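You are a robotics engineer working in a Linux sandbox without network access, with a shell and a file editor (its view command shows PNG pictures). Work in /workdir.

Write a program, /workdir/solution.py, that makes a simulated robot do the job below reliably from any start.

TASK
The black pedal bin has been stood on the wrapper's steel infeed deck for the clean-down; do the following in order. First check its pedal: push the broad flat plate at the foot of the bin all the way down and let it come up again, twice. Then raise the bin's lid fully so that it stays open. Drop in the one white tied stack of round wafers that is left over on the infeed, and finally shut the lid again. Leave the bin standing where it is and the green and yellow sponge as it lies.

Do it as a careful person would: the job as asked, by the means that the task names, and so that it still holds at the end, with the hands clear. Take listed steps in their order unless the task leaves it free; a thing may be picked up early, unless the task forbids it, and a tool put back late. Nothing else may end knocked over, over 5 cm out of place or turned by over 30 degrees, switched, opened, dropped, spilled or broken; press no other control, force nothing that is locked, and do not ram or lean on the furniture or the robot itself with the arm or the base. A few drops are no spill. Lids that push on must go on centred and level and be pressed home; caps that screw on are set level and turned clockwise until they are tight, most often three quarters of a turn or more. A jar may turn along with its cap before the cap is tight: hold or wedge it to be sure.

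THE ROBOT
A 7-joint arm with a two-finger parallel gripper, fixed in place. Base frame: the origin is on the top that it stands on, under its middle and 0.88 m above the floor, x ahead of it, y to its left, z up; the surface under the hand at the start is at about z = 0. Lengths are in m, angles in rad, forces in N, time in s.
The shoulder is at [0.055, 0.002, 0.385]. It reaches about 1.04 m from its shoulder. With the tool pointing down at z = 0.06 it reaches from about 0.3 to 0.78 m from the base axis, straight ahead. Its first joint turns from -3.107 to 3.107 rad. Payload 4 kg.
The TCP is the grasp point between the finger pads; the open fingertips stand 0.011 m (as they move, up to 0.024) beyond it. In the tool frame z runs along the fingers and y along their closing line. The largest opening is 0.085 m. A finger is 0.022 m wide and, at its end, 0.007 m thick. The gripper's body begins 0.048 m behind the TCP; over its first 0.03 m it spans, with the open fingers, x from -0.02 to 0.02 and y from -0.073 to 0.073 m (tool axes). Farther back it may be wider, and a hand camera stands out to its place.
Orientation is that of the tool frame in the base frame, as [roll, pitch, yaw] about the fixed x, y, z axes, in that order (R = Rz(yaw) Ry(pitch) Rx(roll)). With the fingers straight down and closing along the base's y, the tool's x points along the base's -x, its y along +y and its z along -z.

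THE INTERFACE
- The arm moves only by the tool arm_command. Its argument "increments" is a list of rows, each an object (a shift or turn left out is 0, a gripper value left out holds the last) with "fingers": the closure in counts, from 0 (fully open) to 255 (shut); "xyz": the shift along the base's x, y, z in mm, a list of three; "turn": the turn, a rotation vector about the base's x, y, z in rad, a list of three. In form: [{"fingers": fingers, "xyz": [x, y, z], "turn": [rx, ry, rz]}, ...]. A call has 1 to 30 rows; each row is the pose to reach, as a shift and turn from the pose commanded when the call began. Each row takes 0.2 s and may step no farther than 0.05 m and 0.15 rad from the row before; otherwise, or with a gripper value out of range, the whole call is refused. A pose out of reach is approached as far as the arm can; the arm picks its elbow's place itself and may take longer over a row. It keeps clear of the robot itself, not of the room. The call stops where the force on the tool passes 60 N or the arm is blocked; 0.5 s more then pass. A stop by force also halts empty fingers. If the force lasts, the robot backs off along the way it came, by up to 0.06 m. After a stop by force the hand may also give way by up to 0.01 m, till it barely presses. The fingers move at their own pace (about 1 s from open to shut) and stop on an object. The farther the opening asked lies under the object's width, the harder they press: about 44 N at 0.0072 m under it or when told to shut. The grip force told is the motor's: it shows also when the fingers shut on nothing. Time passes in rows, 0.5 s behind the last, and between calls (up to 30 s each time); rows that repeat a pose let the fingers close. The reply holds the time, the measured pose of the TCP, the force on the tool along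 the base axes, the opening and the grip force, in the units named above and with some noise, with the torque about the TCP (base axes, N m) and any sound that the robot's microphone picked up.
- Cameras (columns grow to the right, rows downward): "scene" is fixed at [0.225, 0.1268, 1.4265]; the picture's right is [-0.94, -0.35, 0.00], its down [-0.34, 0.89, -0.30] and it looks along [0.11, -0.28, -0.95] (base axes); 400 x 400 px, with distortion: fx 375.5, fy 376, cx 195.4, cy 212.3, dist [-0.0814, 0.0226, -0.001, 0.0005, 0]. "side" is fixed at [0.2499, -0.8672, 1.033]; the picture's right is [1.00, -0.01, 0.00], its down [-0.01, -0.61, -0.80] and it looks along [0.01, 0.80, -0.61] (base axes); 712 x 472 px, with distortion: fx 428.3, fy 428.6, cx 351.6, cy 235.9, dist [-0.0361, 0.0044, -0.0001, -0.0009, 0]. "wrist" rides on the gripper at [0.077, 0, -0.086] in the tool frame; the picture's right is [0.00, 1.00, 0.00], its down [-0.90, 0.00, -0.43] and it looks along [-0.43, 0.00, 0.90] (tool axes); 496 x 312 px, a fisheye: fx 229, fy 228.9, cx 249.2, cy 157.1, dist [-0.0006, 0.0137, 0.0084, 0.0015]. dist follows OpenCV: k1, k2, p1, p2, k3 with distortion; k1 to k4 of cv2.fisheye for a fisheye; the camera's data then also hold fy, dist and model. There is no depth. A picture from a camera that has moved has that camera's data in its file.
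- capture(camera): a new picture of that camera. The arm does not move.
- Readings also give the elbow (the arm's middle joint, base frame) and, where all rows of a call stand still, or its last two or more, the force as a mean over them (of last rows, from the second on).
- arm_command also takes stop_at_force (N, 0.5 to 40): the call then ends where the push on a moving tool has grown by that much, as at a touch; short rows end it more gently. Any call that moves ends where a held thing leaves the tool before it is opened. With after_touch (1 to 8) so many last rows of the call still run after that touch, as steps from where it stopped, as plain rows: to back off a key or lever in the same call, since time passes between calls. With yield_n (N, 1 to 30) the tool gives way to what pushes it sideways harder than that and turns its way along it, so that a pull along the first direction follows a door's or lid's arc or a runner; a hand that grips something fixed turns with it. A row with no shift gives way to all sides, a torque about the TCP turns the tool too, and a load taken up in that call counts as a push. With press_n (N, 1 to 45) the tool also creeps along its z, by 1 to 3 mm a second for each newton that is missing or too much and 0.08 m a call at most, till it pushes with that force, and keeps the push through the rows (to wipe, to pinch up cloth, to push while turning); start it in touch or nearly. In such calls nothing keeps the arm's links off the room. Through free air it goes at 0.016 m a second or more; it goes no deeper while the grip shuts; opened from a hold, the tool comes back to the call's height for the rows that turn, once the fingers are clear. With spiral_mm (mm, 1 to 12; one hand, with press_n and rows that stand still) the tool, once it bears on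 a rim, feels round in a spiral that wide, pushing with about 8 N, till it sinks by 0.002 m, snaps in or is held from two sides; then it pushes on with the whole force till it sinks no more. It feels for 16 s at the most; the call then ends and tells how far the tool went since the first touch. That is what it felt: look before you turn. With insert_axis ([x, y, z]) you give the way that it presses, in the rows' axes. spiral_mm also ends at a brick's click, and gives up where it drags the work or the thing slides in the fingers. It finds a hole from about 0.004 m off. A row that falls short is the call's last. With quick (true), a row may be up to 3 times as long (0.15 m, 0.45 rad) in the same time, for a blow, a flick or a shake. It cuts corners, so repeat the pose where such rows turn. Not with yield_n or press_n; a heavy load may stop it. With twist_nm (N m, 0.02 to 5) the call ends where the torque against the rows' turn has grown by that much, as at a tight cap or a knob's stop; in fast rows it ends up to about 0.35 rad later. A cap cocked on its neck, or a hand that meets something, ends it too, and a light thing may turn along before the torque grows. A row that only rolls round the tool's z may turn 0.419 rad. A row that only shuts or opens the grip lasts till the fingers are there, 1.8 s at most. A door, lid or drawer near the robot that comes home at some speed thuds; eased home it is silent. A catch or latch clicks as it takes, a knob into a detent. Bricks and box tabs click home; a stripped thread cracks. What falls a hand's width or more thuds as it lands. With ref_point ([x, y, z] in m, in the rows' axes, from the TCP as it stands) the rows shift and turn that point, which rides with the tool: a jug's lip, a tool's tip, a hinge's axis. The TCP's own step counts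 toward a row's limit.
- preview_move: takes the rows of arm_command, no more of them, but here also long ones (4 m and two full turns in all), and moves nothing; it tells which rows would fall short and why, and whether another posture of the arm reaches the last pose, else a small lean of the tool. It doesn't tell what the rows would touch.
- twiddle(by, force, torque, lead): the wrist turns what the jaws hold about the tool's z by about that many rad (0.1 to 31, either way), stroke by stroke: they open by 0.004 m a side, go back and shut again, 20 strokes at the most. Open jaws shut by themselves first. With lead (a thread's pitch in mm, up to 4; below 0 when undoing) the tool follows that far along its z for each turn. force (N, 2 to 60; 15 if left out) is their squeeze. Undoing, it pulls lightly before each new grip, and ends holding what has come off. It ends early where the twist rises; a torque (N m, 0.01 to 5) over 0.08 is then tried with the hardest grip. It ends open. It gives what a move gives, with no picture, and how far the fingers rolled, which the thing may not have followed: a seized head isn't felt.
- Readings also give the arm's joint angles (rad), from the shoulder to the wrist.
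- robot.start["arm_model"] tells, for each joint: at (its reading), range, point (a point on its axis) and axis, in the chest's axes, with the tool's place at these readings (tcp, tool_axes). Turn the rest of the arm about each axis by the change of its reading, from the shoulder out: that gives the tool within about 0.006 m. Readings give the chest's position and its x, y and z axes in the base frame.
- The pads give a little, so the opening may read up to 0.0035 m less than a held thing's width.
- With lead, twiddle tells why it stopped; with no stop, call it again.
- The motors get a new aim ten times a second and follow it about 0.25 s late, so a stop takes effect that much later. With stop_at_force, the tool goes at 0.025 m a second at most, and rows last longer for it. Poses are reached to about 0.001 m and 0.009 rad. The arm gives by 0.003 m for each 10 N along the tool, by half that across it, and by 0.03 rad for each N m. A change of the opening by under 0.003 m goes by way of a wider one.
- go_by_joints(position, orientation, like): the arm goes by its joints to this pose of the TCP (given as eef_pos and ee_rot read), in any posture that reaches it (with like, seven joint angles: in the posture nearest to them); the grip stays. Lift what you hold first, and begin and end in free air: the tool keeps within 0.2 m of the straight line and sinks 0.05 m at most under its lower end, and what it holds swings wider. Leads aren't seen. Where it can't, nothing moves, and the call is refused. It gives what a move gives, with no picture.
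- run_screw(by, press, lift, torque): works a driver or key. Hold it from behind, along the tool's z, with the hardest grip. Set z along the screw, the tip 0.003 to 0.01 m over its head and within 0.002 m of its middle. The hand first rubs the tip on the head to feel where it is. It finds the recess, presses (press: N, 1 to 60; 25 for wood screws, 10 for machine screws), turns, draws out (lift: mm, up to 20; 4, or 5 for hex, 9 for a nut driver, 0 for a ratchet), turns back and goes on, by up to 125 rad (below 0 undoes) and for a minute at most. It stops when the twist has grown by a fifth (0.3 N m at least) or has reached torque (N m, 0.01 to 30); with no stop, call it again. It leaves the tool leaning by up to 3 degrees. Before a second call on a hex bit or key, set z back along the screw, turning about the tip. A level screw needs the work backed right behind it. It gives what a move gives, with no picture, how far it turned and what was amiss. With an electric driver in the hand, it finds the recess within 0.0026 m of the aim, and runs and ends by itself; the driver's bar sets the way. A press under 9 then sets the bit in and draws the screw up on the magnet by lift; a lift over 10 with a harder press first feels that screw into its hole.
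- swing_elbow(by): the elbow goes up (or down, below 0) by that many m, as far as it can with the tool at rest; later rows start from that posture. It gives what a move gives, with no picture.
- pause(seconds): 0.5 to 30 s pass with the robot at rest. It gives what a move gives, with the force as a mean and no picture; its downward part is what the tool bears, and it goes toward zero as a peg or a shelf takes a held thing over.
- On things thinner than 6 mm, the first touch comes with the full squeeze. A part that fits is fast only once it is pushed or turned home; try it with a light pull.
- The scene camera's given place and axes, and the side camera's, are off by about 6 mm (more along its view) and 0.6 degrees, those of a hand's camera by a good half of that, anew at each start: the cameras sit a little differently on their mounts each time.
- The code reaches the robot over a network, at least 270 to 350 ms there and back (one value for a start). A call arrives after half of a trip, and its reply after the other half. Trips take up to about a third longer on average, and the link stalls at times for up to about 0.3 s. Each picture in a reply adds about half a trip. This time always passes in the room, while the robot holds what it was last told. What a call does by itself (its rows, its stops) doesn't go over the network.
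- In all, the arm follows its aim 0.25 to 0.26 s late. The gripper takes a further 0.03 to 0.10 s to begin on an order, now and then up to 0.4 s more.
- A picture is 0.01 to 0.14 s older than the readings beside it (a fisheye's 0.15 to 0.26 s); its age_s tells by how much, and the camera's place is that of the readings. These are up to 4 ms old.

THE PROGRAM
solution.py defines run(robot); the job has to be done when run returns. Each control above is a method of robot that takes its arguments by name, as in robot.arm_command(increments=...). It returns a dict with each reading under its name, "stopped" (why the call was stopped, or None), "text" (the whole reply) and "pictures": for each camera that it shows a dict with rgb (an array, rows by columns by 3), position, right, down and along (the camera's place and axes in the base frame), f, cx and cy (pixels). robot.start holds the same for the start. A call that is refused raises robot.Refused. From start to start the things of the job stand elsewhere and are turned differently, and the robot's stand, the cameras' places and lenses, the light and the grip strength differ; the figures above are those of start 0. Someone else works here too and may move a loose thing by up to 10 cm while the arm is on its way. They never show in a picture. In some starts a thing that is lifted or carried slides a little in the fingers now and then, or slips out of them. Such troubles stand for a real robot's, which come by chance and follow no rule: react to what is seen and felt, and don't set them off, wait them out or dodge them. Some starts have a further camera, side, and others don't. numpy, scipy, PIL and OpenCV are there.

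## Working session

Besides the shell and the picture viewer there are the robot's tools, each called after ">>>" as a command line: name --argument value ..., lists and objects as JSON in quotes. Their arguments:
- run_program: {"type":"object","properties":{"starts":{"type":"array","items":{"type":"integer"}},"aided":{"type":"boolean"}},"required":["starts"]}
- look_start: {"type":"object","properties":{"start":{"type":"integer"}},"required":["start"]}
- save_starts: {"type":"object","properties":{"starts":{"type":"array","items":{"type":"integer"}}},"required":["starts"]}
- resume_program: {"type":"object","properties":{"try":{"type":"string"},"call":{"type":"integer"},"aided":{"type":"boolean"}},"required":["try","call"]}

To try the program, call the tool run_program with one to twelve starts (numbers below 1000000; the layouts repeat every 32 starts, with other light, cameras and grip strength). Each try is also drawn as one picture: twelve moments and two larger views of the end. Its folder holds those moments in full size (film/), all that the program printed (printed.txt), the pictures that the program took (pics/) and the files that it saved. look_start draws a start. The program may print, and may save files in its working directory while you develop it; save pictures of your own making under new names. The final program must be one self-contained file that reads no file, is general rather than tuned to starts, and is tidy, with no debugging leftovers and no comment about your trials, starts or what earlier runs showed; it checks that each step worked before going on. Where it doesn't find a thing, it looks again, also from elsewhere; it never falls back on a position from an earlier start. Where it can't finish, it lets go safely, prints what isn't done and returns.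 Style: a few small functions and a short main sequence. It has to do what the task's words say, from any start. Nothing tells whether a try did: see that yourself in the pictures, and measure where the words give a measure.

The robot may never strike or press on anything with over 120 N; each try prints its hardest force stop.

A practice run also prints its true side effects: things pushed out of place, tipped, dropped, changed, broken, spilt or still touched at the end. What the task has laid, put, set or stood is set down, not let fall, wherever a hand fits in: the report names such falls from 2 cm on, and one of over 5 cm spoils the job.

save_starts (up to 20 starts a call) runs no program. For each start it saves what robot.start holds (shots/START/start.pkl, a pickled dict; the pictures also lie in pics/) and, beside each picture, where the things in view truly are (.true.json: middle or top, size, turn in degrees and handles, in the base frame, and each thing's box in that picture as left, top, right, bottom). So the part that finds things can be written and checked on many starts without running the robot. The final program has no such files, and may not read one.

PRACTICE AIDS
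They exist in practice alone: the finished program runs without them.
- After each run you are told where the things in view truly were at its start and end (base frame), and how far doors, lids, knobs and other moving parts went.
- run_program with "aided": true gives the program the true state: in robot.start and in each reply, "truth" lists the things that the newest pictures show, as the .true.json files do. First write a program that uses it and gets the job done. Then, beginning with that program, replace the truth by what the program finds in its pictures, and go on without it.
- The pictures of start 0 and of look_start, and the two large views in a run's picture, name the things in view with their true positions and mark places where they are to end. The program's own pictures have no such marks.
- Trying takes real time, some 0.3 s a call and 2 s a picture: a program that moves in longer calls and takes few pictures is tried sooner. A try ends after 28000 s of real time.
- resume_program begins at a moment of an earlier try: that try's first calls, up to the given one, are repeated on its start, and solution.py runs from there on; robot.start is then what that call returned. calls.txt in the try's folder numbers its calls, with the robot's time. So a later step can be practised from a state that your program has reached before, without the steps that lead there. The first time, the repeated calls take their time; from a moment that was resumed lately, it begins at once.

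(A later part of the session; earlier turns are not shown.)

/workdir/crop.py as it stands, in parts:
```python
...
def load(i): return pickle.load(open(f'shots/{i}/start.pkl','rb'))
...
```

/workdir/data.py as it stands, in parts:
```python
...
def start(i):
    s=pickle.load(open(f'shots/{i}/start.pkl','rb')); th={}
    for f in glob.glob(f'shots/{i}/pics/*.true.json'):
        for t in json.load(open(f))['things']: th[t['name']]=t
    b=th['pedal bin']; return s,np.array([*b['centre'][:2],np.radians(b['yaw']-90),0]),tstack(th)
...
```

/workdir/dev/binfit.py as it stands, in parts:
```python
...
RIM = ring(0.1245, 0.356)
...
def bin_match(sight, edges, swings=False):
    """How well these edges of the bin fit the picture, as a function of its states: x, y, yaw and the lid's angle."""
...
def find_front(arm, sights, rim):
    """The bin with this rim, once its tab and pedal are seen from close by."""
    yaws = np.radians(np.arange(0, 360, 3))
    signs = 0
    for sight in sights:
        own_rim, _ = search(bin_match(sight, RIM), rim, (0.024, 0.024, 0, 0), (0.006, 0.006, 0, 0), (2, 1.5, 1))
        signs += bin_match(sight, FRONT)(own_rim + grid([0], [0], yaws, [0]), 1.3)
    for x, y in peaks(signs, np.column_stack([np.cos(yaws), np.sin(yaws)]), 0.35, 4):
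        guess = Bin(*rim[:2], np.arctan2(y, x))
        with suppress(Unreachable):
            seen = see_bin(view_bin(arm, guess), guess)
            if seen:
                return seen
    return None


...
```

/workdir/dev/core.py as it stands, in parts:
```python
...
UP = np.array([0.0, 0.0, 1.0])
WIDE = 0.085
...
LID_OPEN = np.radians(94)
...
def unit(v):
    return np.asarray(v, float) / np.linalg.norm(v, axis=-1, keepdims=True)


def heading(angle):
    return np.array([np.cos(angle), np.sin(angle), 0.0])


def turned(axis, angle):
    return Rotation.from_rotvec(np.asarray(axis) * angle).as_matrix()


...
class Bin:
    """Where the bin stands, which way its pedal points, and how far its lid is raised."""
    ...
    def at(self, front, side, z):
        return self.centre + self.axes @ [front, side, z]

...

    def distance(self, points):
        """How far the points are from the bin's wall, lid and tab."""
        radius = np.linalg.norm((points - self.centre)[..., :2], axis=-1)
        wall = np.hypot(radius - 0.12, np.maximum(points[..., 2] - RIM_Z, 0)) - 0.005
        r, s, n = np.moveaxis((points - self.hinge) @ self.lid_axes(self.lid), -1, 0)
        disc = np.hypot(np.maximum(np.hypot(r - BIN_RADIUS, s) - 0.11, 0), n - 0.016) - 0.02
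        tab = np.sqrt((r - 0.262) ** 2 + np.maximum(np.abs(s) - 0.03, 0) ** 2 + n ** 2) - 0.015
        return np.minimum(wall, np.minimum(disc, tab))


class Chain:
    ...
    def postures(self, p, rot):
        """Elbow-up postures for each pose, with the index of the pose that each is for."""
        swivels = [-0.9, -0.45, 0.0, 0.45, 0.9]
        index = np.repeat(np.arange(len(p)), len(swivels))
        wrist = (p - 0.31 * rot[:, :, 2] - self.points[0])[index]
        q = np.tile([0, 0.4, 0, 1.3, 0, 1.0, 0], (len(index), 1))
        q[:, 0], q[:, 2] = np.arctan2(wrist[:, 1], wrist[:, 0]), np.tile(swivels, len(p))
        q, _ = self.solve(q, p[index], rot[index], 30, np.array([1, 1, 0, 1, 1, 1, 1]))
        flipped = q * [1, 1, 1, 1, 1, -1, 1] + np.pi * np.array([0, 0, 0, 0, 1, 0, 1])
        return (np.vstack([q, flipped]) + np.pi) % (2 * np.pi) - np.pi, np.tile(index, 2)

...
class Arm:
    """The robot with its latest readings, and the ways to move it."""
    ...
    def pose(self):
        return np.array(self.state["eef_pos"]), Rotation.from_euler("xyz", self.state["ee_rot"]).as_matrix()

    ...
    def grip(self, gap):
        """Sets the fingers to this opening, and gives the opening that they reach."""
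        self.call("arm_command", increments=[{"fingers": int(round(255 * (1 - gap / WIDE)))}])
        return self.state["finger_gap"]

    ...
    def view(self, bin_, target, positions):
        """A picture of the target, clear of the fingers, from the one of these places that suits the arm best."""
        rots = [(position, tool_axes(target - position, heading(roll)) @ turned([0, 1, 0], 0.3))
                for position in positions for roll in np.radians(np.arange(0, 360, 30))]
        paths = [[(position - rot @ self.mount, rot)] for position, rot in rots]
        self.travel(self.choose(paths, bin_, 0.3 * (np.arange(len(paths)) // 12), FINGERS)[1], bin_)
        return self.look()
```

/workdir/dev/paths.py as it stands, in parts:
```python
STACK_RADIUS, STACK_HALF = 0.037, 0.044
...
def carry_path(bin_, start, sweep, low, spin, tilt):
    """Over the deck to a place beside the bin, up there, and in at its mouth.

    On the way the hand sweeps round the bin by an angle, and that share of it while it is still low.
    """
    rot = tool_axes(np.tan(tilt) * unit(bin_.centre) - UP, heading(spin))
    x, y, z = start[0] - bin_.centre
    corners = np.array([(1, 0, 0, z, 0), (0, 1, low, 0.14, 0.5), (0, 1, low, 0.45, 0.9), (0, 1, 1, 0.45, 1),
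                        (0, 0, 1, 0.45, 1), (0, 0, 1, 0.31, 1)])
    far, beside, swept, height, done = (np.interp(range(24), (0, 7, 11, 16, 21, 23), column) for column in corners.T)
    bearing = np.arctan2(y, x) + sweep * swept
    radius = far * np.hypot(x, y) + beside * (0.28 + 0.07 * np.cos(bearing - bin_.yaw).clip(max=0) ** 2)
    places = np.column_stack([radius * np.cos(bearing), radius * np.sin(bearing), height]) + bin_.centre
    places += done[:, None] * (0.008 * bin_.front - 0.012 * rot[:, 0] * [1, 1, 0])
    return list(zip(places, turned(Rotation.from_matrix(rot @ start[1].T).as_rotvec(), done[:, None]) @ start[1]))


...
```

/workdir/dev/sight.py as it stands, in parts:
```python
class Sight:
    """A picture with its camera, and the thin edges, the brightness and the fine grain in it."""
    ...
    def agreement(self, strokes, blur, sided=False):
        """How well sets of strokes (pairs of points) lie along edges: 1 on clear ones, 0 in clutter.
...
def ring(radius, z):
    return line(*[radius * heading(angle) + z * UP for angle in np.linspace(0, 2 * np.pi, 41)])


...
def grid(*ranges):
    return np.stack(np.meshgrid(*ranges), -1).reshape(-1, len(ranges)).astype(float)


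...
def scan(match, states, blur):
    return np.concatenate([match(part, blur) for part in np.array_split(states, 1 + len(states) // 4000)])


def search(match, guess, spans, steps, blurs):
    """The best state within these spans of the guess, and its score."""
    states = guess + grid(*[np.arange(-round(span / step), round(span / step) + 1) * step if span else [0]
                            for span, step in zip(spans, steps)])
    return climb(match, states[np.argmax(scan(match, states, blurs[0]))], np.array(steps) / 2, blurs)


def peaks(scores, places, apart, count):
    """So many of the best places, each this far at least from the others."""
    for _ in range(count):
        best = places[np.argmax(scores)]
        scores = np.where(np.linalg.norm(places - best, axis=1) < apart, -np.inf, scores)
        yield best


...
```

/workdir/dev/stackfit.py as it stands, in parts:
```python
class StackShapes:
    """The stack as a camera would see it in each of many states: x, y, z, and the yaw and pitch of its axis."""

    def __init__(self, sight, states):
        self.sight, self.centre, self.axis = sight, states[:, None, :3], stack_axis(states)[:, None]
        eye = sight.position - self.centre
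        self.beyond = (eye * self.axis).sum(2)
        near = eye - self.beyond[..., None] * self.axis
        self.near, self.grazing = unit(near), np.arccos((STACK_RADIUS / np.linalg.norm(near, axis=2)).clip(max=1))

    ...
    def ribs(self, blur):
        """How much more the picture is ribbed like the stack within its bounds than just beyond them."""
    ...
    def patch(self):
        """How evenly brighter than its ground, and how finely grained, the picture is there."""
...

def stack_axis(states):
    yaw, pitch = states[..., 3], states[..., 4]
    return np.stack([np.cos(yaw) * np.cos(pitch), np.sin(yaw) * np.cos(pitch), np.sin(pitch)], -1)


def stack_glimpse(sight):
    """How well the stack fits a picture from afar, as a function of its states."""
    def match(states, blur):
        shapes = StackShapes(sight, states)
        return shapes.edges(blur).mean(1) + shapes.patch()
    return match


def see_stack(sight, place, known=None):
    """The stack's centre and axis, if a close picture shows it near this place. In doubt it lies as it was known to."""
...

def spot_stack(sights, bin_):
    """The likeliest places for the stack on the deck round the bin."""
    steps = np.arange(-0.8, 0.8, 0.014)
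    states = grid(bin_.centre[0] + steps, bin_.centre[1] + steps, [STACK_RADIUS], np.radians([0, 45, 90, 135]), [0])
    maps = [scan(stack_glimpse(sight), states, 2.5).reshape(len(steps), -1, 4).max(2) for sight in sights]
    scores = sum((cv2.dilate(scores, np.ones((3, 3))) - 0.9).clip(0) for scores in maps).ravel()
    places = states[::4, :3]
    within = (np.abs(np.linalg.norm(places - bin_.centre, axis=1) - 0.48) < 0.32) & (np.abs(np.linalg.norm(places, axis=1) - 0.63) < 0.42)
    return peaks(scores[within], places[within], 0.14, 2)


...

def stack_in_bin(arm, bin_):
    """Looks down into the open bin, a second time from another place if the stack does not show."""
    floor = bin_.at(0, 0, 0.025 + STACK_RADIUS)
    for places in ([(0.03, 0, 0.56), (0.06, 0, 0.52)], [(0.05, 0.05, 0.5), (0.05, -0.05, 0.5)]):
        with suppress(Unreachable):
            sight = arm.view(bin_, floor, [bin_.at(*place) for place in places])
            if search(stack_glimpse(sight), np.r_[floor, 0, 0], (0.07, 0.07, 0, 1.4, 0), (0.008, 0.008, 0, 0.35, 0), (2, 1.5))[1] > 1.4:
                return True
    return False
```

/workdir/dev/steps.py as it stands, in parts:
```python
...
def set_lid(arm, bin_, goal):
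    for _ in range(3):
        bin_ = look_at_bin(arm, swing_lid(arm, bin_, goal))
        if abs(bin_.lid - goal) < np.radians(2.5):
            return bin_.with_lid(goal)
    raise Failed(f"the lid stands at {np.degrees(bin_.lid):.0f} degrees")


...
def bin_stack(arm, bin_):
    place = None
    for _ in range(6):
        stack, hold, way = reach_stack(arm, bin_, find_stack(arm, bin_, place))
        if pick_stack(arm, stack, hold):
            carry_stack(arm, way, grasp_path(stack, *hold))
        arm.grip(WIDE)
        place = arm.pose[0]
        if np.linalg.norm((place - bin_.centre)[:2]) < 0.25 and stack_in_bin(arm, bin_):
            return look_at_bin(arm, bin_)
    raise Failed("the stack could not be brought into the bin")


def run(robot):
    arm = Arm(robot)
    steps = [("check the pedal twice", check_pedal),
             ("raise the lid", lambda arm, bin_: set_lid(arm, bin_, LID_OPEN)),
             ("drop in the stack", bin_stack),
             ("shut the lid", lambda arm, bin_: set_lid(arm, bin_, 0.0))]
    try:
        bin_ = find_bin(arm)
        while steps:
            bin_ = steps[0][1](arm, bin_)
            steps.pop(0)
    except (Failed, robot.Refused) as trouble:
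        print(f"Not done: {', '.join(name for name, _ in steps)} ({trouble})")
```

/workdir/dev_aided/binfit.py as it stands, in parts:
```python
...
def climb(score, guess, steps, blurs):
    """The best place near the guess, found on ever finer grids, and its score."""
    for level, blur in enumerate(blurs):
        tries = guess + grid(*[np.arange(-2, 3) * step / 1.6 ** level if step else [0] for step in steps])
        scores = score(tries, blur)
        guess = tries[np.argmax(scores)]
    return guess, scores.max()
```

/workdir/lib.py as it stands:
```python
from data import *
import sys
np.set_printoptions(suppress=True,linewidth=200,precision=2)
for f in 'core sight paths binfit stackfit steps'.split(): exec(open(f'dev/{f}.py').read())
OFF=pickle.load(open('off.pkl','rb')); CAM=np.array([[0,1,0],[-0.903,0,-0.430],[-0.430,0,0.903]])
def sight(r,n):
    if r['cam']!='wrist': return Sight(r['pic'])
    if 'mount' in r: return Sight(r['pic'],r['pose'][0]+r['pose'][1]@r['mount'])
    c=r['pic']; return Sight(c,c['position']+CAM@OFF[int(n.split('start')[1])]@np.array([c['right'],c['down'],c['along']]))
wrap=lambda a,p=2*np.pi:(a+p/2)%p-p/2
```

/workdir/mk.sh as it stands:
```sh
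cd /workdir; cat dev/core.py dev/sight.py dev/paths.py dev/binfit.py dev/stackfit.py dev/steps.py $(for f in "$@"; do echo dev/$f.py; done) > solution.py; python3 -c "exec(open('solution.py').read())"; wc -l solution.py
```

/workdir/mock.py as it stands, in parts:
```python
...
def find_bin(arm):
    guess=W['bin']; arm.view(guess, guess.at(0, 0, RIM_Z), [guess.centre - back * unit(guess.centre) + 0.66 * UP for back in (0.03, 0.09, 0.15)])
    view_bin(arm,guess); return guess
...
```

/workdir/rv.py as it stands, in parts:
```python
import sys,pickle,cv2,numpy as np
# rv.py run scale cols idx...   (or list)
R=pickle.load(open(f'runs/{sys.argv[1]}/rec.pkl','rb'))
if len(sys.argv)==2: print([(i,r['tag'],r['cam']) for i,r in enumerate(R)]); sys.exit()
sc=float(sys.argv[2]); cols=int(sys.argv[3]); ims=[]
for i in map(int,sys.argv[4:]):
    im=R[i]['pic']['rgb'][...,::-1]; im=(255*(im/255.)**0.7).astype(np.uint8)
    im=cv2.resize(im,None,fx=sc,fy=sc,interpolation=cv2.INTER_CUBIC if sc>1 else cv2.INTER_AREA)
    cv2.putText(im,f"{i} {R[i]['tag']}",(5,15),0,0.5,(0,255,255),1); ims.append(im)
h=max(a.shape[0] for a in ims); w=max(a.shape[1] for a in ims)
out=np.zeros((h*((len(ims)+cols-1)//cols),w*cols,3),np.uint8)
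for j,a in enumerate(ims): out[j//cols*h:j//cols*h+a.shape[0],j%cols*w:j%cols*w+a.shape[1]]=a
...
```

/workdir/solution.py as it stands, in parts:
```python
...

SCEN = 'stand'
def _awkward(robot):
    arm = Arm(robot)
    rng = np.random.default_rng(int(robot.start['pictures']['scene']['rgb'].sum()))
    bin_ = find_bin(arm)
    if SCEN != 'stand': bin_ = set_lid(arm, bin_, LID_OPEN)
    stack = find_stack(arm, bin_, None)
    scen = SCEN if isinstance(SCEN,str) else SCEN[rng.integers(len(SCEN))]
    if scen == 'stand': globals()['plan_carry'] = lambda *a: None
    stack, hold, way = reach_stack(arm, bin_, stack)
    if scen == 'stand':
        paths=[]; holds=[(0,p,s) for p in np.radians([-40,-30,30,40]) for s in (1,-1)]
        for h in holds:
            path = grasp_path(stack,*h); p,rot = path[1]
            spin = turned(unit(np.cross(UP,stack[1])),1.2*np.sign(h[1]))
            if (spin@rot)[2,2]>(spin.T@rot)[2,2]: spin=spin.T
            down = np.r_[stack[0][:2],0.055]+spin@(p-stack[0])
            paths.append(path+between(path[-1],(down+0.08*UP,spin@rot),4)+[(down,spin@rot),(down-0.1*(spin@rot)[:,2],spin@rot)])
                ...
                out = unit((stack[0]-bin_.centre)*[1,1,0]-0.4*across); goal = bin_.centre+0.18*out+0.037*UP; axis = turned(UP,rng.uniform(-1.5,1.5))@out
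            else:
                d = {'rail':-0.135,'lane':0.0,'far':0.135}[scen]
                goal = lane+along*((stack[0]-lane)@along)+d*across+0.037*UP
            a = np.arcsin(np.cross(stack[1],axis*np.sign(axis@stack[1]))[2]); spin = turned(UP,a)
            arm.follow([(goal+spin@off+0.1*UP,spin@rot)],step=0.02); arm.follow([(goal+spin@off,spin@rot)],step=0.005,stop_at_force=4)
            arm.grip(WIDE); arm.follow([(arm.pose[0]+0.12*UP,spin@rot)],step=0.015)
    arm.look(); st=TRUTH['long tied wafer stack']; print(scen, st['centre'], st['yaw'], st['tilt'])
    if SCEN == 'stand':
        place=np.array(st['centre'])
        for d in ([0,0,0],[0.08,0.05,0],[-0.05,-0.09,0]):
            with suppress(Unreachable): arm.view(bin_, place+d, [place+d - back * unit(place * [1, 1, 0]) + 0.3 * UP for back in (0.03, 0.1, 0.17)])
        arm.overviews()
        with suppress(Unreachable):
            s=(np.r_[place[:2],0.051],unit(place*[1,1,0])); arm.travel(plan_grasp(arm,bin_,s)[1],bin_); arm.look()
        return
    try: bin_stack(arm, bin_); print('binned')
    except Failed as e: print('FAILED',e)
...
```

View /workdir/pics/c.png

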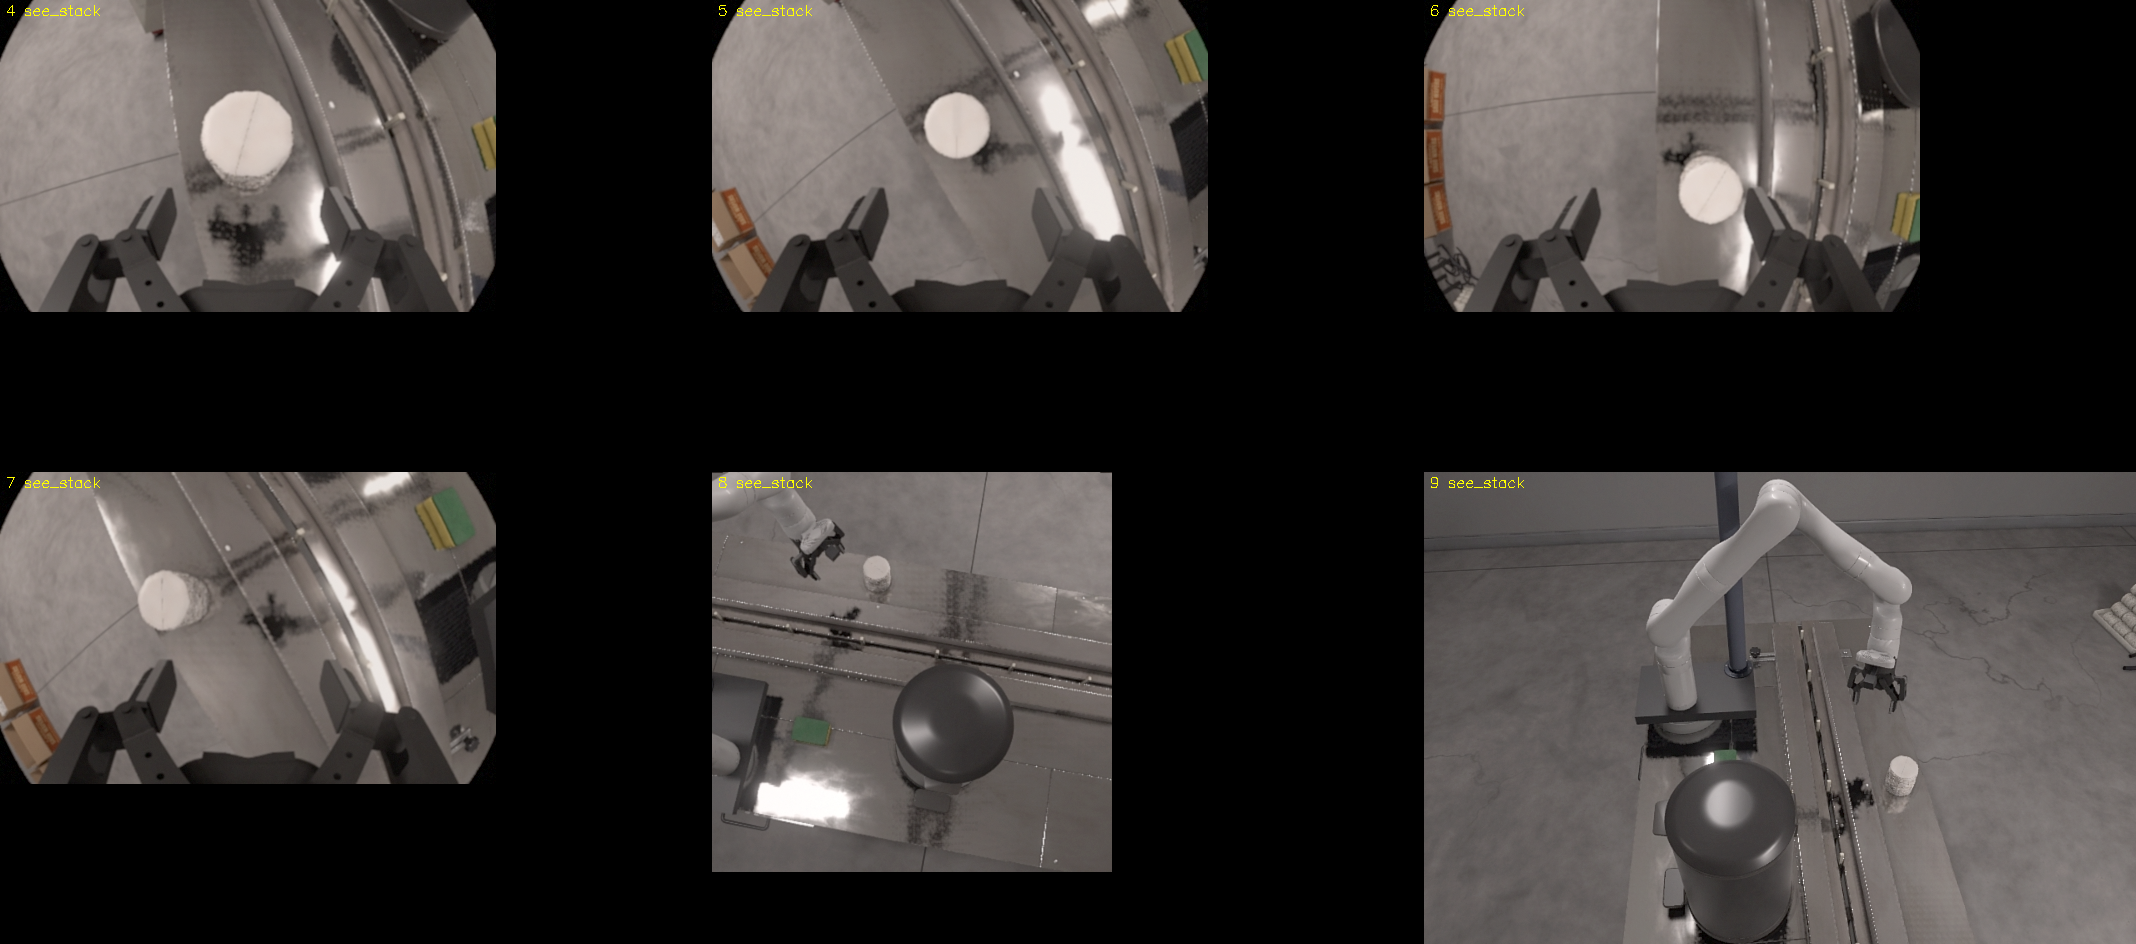

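```bash
cd /workdir && cat > t23.py <<'E'
from lib import *
import glob
def end(sight, place, span=0.15):
    def match(states, blur):
        return sight.agreement(ring(STACK_RADIUS, 0)[:, ::-1] + states[:, None, None], blur, sided=True)
    return search(match, place + STACK_HALF * 2 * UP, (span, span, 0), (0.006, 0.006, 0), (3, 2, 1.5, 1.5))
neg=[]
for f in sorted(glob.glob('runs/01*/rec.pkl'))+sorted(glob.glob('runs/009*/rec.pkl')):
    n=f.split('/')[1]
    for i,r in enumerate(pickle.load(open(f,'rb'))):
        if r['cam']!='wrist' or 'pose' not in r: continue
        st=r['truth'].get('long tied wafer stack'); 
        if not st: continue
        s=sight(r,n); d=s.axes[2]
        if d[2]>-0.5 or s.position[2]>0.5: continue
        place=s.position-d*s.position[2]/d[2]
        c,sc=end(s,place)
        if abs(st['centre'][2]-0.044)<0.002: print(n,i,'POS',round(sc,2),(1000*(c-st['centre']))[:2], see_stack(s,place))
        else: neg.append((round(sc,2),n,i,round(np.linalg.norm((c-st['centre'])[:2]),2)))
print(len(neg),*sorted(neg)[::-1][:10],sep='\n')
E
python t23.py
```

```text
015_start65 4 POS 0.85 [-0.91  1.39] None
015_start65 5 POS 1.04 [0.33 1.37] None
015_start65 6 POS 0.92 [0.34 2.53] None
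015_start65 7 POS 0.91 [0.12 0.85] None
015_start65 10 POS 0.57 [-0.65  2.44] None
64
(np.float64(0.54), '012_start65', 3, np.float64(0.16))
(np.float64(0.52), '012_start69', 9, np.float64(0.01))
(np.float64(0.52), '011_start39', 4, np.float64(0.15))
(np.float64(0.51), '014_start67', 2, np.float64(0.01))
(np.float64(0.51), '012_start67', 3, np.float64(0.01))
(np.float64(0.51), '011_start58', 4, np.float64(0.14))
(np.float64(0.51), '011_start33', 4, np.float64(0.14))
(np.float64(0.51), '010_start27', 11, np.float64(0.14))
(np.float64(0.5), '015_start64', 3, np.float64(0.16))
(np.float64(0.5), '014_start65', 2, np.float64(0.16))
```

```bash
cd /workdir && python rv.py 015_start65 1 1 10
```

```text
(no output)
```

View /workdir/pics/c.png

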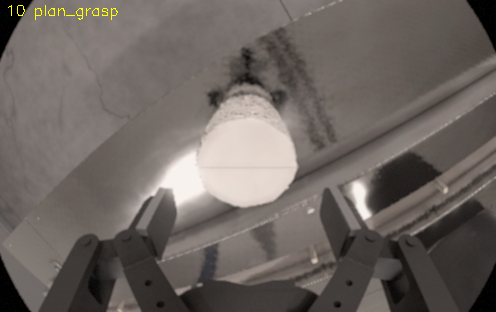

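```bash
cd /workdir && python3 - <<'E'
import re
s=open('dev/core.py').read()
s=s.replace("return np.array([np.cos(angle), np.sin(angle), 0.0])","return np.stack([np.cos(angle), np.sin(angle), 0.0 * angle], -1)")
open('dev/core.py','w').write(s)
s=open('dev/stackfit.py').read()
s=s.replace('''x, y, z, and the yaw and pitch of its axis."""''','''x, y, z, and the yaw of its axis."""''').replace("The stack as a camera","The lying stack as a camera")
s=s.replace("stack_axis(states)[:, None]","heading(states[:, 3:])")
a=s.index("def stack_axis"); b=s.index("def spot_stack")
s=s[:a]+'''def glimpse_match(sight):
    """How well the stack fits a picture from afar, as a function of its states."""
    def match(states, blur):
        shapes = StackShapes(sight, states)
        return shapes.edges(blur).mean(1) + shapes.patch()
    return match


def lying_match(sight):
    """The same for a close picture, which shows the ribs."""
    def match(states, blur):
        shapes = StackShapes(sight, states)
        edges, off_deck = shapes.edges(blur), np.abs(states[:, 2] - STACK_RADIUS).clip(max=0.012)
        return np.maximum(edges, -0.7 * edges).mean(1) + 1.2 * shapes.ribs(blur) + 0.3 * shapes.patch() - 15 * off_deck
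    return match


def standing_match(sight):
    """The same for the disc of a stack on its end, which is gripped like a lying one whose top is as high."""
    disc = ring(STACK_RADIUS, STACK_RADIUS)[:, ::-1]
    return lambda states, blur: 1.35 * sight.agreement(disc + states[:, None, None, :3], blur, sided=True)


def see_stack(sight, place, known=None):
    """The stack's centre and axis, if a close picture shows it near this place. In doubt it is as it was known."""
    lying, standing = lying_match(sight), standing_match(sight)
    state, score = search(lying, np.r_[place[:2], STACK_RADIUS, 0], (0.15, 0.15, 0, 1.4), (0.009, 0.009, 0.016, 0.35),
                          (3.5, 2.5, 2, 1.5, 1.5))
    for match in (lying, standing) if known else ():
        same, same_score = climb(match, np.r_[known[0], bearing(known[1])], (0.002, 0.002, 0, 0.03), (2, 1.5))
        if same_score > max(score - 0.3, 0.5):
            return same[:3], heading(same[3])
    if score < 1.0 or StackShapes(sight, state[None]).patch()[0] < 0.45:
        state, score = search(standing, np.r_[place[:2], 2 * STACK_HALF - STACK_RADIUS, bearing(place)],
                              (0.15, 0.15, 0, 0), (0.006, 0.006, 0, 0), (3, 2, 1.5, 1.5))
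    if score < 1.0:
        return None
    axis = heading(state[3])
    return state[:3], -axis if known and axis @ known[1] < 0 else axis


'''+s[b:]
s=s.replace("np.radians([0, 45, 90, 135]), [0])","np.radians([0, 45, 90, 135]))").replace("stack_glimpse","glimpse_match")
a=s.index("def stack_in_bin")
s=s[:a]+'''def stack_in_bin(arm, bin_):
    """Looks down into the bin, from two places if need be. A fainter sign will do if the hand let go in its mouth."""
    floor = bin_.at(0, 0, 0.025 + STACK_RADIUS)
    signs = [(glimpse_match, 1.0 if bin_.off_axis(arm.pose[0]) < 0.05 else 1.4), (standing_match, 0.85)]
    for places in ([(0.03, 0, 0.56), (0.06, 0, 0.52)], [(0.05, 0.05, 0.5), (0.05, -0.05, 0.5)]):
        with suppress(Unreachable):
            sight = arm.view(bin_, floor, [bin_.at(*place) for place in places])
            if any(search(match(sight), np.r_[floor, 0], (0.07, 0.07, 0, 1.4), (0.008, 0.008, 0, 0.35), (2, 1.5))[1] > least
                   for match, least in signs):
                return True
    return False
'''
s=s.replace("np.abs(np.linalg.norm(places - bin_.centre, axis=1) - 0.48)","np.abs(bin_.off_axis(places) - 0.48)")
open('dev/stackfit.py','w').write(s)
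s=open('dev/core.py').read()
s=s.replace('''def turned(axis''','''def bearing(v):
    return np.arctan2(v[..., 1], v[..., 0])


def turned(axis''')
s=s.replace('''    def distance(self, points):
        """How far the points are from the bin's wall, lid and tab."""
        radius = np.linalg.norm((points - self.centre)[..., :2], axis=-1)
        wall = np.hypot(radius - 0.12,''','''    def off_axis(self, points):
        return np.linalg.norm((points - self.centre)[..., :2], axis=-1)

    def distance(self, points):
        """How far the points are from the bin's wall, lid and tab."""
        wall = np.hypot(self.off_axis(points) - 0.12,''')
s=s.replace("np.arctan2(wrist[:, 1], wrist[:, 0])","bearing(wrist)")
open('dev/core.py','w').write(s)
s=open('dev/paths.py').read()
s=s.replace('''    x, y, z = start[0] - bin_.centre
    corners = np.array([(1, 0, 0, z, 0),''','''    corners = np.array([(1, 0, 0, start[0][2], 0),''')
s=s.replace('''    bearing = np.arctan2(y, x) + sweep * swept
    radius = far * np.hypot(x, y) + beside * (0.28 + 0.07 * np.cos(bearing - bin_.yaw).clip(max=0) ** 2)
    places = np.column_stack([radius * np.cos(bearing), radius * np.sin(bearing), height]) + bin_.centre
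''','''    angle = bearing(start[0] - bin_.centre) + sweep * swept
    radius = far * bin_.off_axis(start[0]) + beside * (0.28 + 0.07 * np.cos(angle - bin_.yaw).clip(max=0) ** 2)
    places = bin_.centre + radius[:, None] * heading(angle) + height[:, None] * UP
''')
open('dev/paths.py','w').write(s)
s=open('dev/binfit.py').read()
s=s.replace('''    for x, y in peaks(signs, np.column_stack([np.cos(yaws), np.sin(yaws)]), 0.35, 4):
        guess = Bin(*rim[:2], np.arctan2(y, x))''','''    for front in peaks(signs, heading(yaws), 0.35, 4):
        guess = Bin(*rim[:2], bearing(front))''')
open('dev/binfit.py','w').write(s)
s=open('dev/steps.py').read()
s=s.replace("np.linalg.norm((place - bin_.centre)[:2]) < 0.25","bin_.off_axis(place) < 0.25")
s=s.replace('''as trouble:
''','''as trouble:
        arm.grip(WIDE)
''')
open('dev/steps.py','w').write(s)
E
cat > t24.py <<'E'
from lib import *
import glob
bad=0;N=0
for f in sorted(glob.glob('runs/01*/rec.pkl')):
    n=f.split('/')[1]
    for i,r in enumerate(pickle.load(open(f,'rb'))):
        if r['cam']!='wrist' or 'pose' not in r: continue
        st=r['truth'].get('long tied wafer stack'); 
        if not st: continue
        s=sight(r,n); d=s.axes[2]
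        if 'in_bin' in r['tag']:
            floor=np.r_[r['truth']['pedal bin']['centre'][:2],0.062]
            print(n,i,'inbin',[round(search(m(s), np.r_[floor, 0], (0.07, 0.07, 0, 1.4), (0.008, 0.008, 0, 0.35), (2, 1.5))[1],2) for m in (glimpse_match,standing_match)]) if '012' in n else 0
            continue
        if d[2]>-0.5 or s.position[2]>0.5: continue
        place=s.position-d*s.position[2]/d[2]; c=np.array(st['centre']); near=np.abs(place-c)[:2].max()<0.14 and c[2]>0
        stand=abs(c[2]-0.044)<0.002
        known=(np.r_[c[:2],0.051],unit(c*[1,1,0])) if stand and i==10 else None
        g=see_stack(s,place,known); N+=1
        e=None if g is None else (1000*(g[0]-c)).round(1)
        if stand or (g is None)==near or (g and np.abs(e).max()>4): print(n,i,'stand' if stand else '',near,e)
print(N)
E
python t24.py
```

```text
010_start25 11  True [4.2 0.5 0. ]
012_start65 4 inbin [np.float64(1.05), np.float64(0.59)]
012_start65 5 inbin [np.float64(1.15), np.float64(0.4)]
012_start66 4 inbin [np.float64(0.86), np.float64(0.44)]
012_start66 5 inbin [np.float64(0.66), np.float64(0.43)]
012_start67 4 inbin [np.float64(0.59), np.float64(0.43)]
012_start67 5 inbin [np.float64(0.52), np.float64(0.43)]
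012_start69 10 inbin [np.float64(0.72), np.float64(0.48)]
012_start69 11 inbin [np.float64(0.37), np.float64(0.39)]
015_start64 3  True [0.6 0.1 4.3]
015_start65 4 stand True [-0.9  1.4  7. ]
015_start65 5 stand True [0.3 1.4 7. ]
015_start65 6 stand True [0.3 2.5 7. ]
015_start65 7 stand True [0.1 0.8 7. ]
015_start65 10 stand True [-1.2  2.   7. ]
68
```

>>> save_starts --starts '[69,100,101,102,103,104,105,106,107,108,109,110,111,112,113,114,115,116,117,118]'

```text
shots/69: start.pkl, pics/000_scene.true.json, pics/000_wrist.true.json, pics/000_side.true.json
shots/100: start.pkl, pics/000_scene.true.json, pics/000_wrist.true.json, pics/000_side.true.json
shots/101: start.pkl, pics/000_scene.true.json, pics/000_wrist.true.json, pics/000_side.true.json
shots/102: start.pkl, pics/000_scene.true.json, pics/000_wrist.true.json, pics/000_side.true.json
shots/103: start.pkl, pics/000_scene.true.json, pics/000_wrist.true.json, pics/000_side.true.json
shots/104: start.pkl, pics/000_scene.true.json, pics/000_wrist.true.json, pics/000_side.true.json
shots/105: start.pkl, pics/000_scene.true.json, pics/000_wrist.true.json, pics/000_side.true.json
shots/106: start.pkl, pics/000_scene.true.json, pics/000_wrist.true.json, pics/000_side.true.json
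shots/107: start.pkl, pics/000_scene.true.json, pics/000_wrist.true.json, pics/000_side.true.json
shots/108: start.pkl, pics/000_scene.true.json, pics/000_wrist.true.json, pics/000_side.true.json
shots/109: start.pkl, pics/000_scene.true.json, pics/000_wrist.true.json, pics/000_side.true.json
shots/110: start.pkl, pics/000_scene.true.json, pics/000_wrist.true.json, pics/000_side.true.json
shots/111: start.pkl, pics/000_scene.true.json, pics/000_wrist.true.json, pics/000_side.true.json
shots/112: start.pkl, pics/000_scene.true.json, pics/000_wrist.true.json, pics/000_side.true.json
shots/113: start.pkl, pics/000_scene.true.json, pics/000_wrist.true.json, pics/000_side.true.json
shots/114: start.pkl, pics/000_scene.true.json, pics/000_wrist.true.json, pics/000_side.true.json
shots/115: start.pkl, pics/000_scene.true.json, pics/000_wrist.true.json, pics/000_side.true.json
shots/116: start.pkl, pics/000_scene.true.json, pics/000_wrist.true.json, pics/000_side.true.json
shots/117: start.pkl, pics/000_scene.true.json, pics/000_wrist.true.json, pics/000_side.true.json
shots/118: start.pkl, pics/000_scene.true.json, pics/000_wrist.true.json, pics/000_side.true.json
```

>>> save_starts --starts '[119,120,121,122,123,124,125,126,127,128,129,130,131,133,165,197,229,261,293,325]'

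```text
shots/119: start.pkl, pics/000_scene.true.json, pics/000_wrist.true.json, pics/000_side.true.json
shots/120: start.pkl, pics/000_scene.true.json, pics/000_wrist.true.json, pics/000_side.true.json
shots/121: start.pkl, pics/000_scene.true.json, pics/000_wrist.true.json, pics/000_side.true.json
shots/122: start.pkl, pics/000_scene.true.json, pics/000_wrist.true.json, pics/000_side.true.json
shots/123: start.pkl, pics/000_scene.true.json, pics/000_wrist.true.json, pics/000_side.true.json
shots/124: start.pkl, pics/000_scene.true.json, pics/000_wrist.true.json, pics/000_side.true.json
shots/125: start.pkl, pics/000_scene.true.json, pics/000_wrist.true.json, pics/000_side.true.json
shots/126: start.pkl, pics/000_scene.true.json, pics/000_wrist.true.json, pics/000_side.true.json
shots/127: start.pkl, pics/000_scene.true.json, pics/000_wrist.true.json, pics/000_side.true.json
shots/128: start.pkl, pics/000_scene.true.json, pics/000_wrist.true.json, pics/000_side.true.json
shots/129: start.pkl, pics/000_scene.true.json, pics/000_wrist.true.json, pics/000_side.true.json
shots/130: start.pkl, pics/000_scene.true.json, pics/000_wrist.true.json, pics/000_side.true.json
shots/131: start.pkl, pics/000_scene.true.json, pics/000_wrist.true.json, pics/000_side.true.json
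shots/133: start.pkl, pics/000_scene.true.json, pics/000_wrist.true.json, pics/000_side.true.json
shots/165: start.pkl, pics/000_scene.true.json, pics/000_wrist.true.json, pics/000_side.true.json
shots/197: start.pkl, pics/000_scene.true.json, pics/000_wrist.true.json, pics/000_side.true.json
shots/229: start.pkl, pics/000_scene.true.json, pics/000_wrist.true.json, pics/000_side.true.json
shots/261: start.pkl, pics/000_scene.true.json, pics/000_wrist.true.json, pics/000_side.true.json
shots/293: start.pkl, pics/000_scene.true.json, pics/000_wrist.true.json, pics/000_side.true.json
shots/325: start.pkl, pics/000_scene.true.json, pics/000_wrist.true.json, pics/000_side.true.json
```

```bash
cd /workdir && cat data.py; ls shots | sort -n | tr '\n' ' '; ls shots/69 shots/69/pics
```

```text
import pickle,glob,json,numpy as np
def runs(pat='0'):
    for f in sorted(glob.glob(f'runs/{pat}*/rec.pkl')): yield f.split('/')[1],pickle.load(open(f,'rb'))
def tbin(T):
    u=np.array(T['pedal']['centre'])-T['pedal']['pivot']
    return np.array([*T['pedal bin']['centre'][:2],np.arctan2(u[1],u[0]),np.radians(T['pedal bin lid']['now'])])
def tstack(T):
    s=T['long tied wafer stack']; return np.array([*s['centre'],np.radians(s['yaw'])])
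def start(i):
    s=pickle.load(open(f'shots/{i}/start.pkl','rb')); th={}
    for f in glob.glob(f'shots/{i}/pics/*.true.json'):
        for t in json.load(open(f))['things']: th[t['name']]=t
    b=th['pedal bin']; return s,np.array([*b['centre'][:2],np.radians(b['yaw']-90),0]),tstack(th)
def montage(ims,cols,sc=1,gamma=0.6):
    import cv2
    o=[]
    for im,name in ims:
        im=(255*(im[...,::-1]/255.)**gamma).astype(np.uint8); im=cv2.resize(im,None,fx=sc,fy=sc,interpolation=cv2.INTER_CUBIC if sc>1 else cv2.INTER_AREA)
        cv2.putText(im,name,(5,15),0,0.5,(0,255,255),1); o.append(im)
    h=max(a.shape[0] for a in o); w=max(a.shape[1] for a in o)
    out=np.zeros((h*((len(o)+cols-1)//cols),w*cols,3),np.uint8)
    for j,a in enumerate(o): out[j//cols*h:j//cols*h+a.shape[0],j%cols*w:j%cols*w+a.shape[1]]=a
    cv2.imwrite('pics/c.png',out)
0 1 2 3 4 5 6 7 8 9 10 11 12 13 14 15 16 17 18 19 20 21 22 23 24 25 26 27 28 29 30 31 69 100 101 102 103 104 105 106 107 108 109 110 111 112 113 114 115 116 117 118 119 120 121 122 123 124 125 126 127 128 129 130 131 133 165 197 229 261 293 325 shots/69:
pics
start.pkl

shots/69/pics:
000_scene.json
000_scene.png
000_scene.true.json
000_side.json
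000_side.png
000_side.true.json
000_wrist.json
000_wrist.png
000_wrist.true.json
```

```bash
cd /workdir && cat > t25.py <<'E'
from lib import *
import os
ids=sorted(map(int,os.listdir('shots')))[int(sys.argv[1])::2]
places = grid(*2 * [np.arange(-0.95, 0.95, 0.012)], [0], [0])
places = places[np.abs(np.linalg.norm(places, axis=1) - 0.6) < 0.35]
_peaks=peaks
def peaks(s,p,a,c): return _peaks(s,p,a,8)
def rank(gs,t,tol):
    d=[np.abs(g[:2]-t[:2]).max() for g in gs]; return next((i for i,x in enumerate(d) if x<tol),9)
for i in ids:
    s,b,st=start(i); S={c:Sight(p) for c,p in s['pictures'].items() if c!='wrist'}
    out=[]
    for cams in (list(S),['scene']):
        sights=[S[c] for c in cams]
        out+=[rank(peaks(sum(scan(bin_match(x, RIM), places, 2.5) for x in sights), places, 0.12, 2),b,0.08), rank(spot_stack(sights,Bin(*b)),st,0.12)]
    if any(out): print(i,i%32,'both: bin,stack',out[:2],'scene',out[2:],list(S))
E
export OMP_NUM_THREADS=1 OPENBLAS_NUM_THREADS=1; time (python t25.py 0 > /tmp/a.txt & python t25.py 1 > /tmp/b.txt; wait); cat /tmp/a.txt /tmp/b.txt | sort -n
```

```text
25 25 both: bin,stack [0, 1] scene [0, 9] ['scene', 'side']
69 5 both: bin,stack [0, 1] scene [0, 0] ['scene', 'side']
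109 13 both: bin,stack [0, 0] scene [0, 9] ['scene', 'side']
127 31 both: bin,stack [0, 0] scene [0, 1] ['scene', 'side']
325 5 both: bin,stack [0, 1] scene [0, 9] ['scene', 'side']
real	2m28.555s
user	4m32.060s
sys	0m8.322s
```

```bash
cd /workdir && python3 - <<'E'
s=open('dev/stackfit.py').read()
s=s.replace("places[within], 0.14, 2)","places[within], 0.14, 3)")
open('dev/stackfit.py','w').write(s)
s=open('dev/awk.py').read()
s=s.replace("SCEN = 'stand'\n","")
s=s.replace("    arm = Arm(robot)\n","    robot.start['pictures'].pop('side', None)\n    arm = Arm(robot)\n")
s=s.replace("bin_ = find_bin(arm)\n    if SCEN != 'stand': bin_ = set_lid(arm, bin_, LID_OPEN)","bin_ = set_lid(arm, find_bin(arm), LID_OPEN)")
s=s.replace("scen = SCEN if isinstance(SCEN,str) else SCEN[rng.integers(len(SCEN))]","scen = min(SCEN, key=lambda s: np.hypot(*(bin_.centre[:2]-s[:2])))[2]")
s=s.replace("    if scen == 'stand': globals()['plan_carry'] = lambda *a: None\n","")
a=s.index("    if SCEN == 'stand':"); b=s.index("    try: bin_stack")
s=s[:a]+s[b:]
open('dev/awk.py','w').write(s)
E
cat > awk.py <<'E'
import sys,os
from data import *
L=[(*map(float,start(int(a.split(':')[0])%32)[1][:2]),a.split(':')[1]) for a in sys.argv[1:]]
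open('dev/scen.py','w').write(f'\nSCEN = {L}\n'); os.system('sh mk.sh dbg scen awk')
E
python awk.py 65:stand 64:rail 67:lane 71:wall 72:rail 73:drop
```

```text
981 solution.py
```

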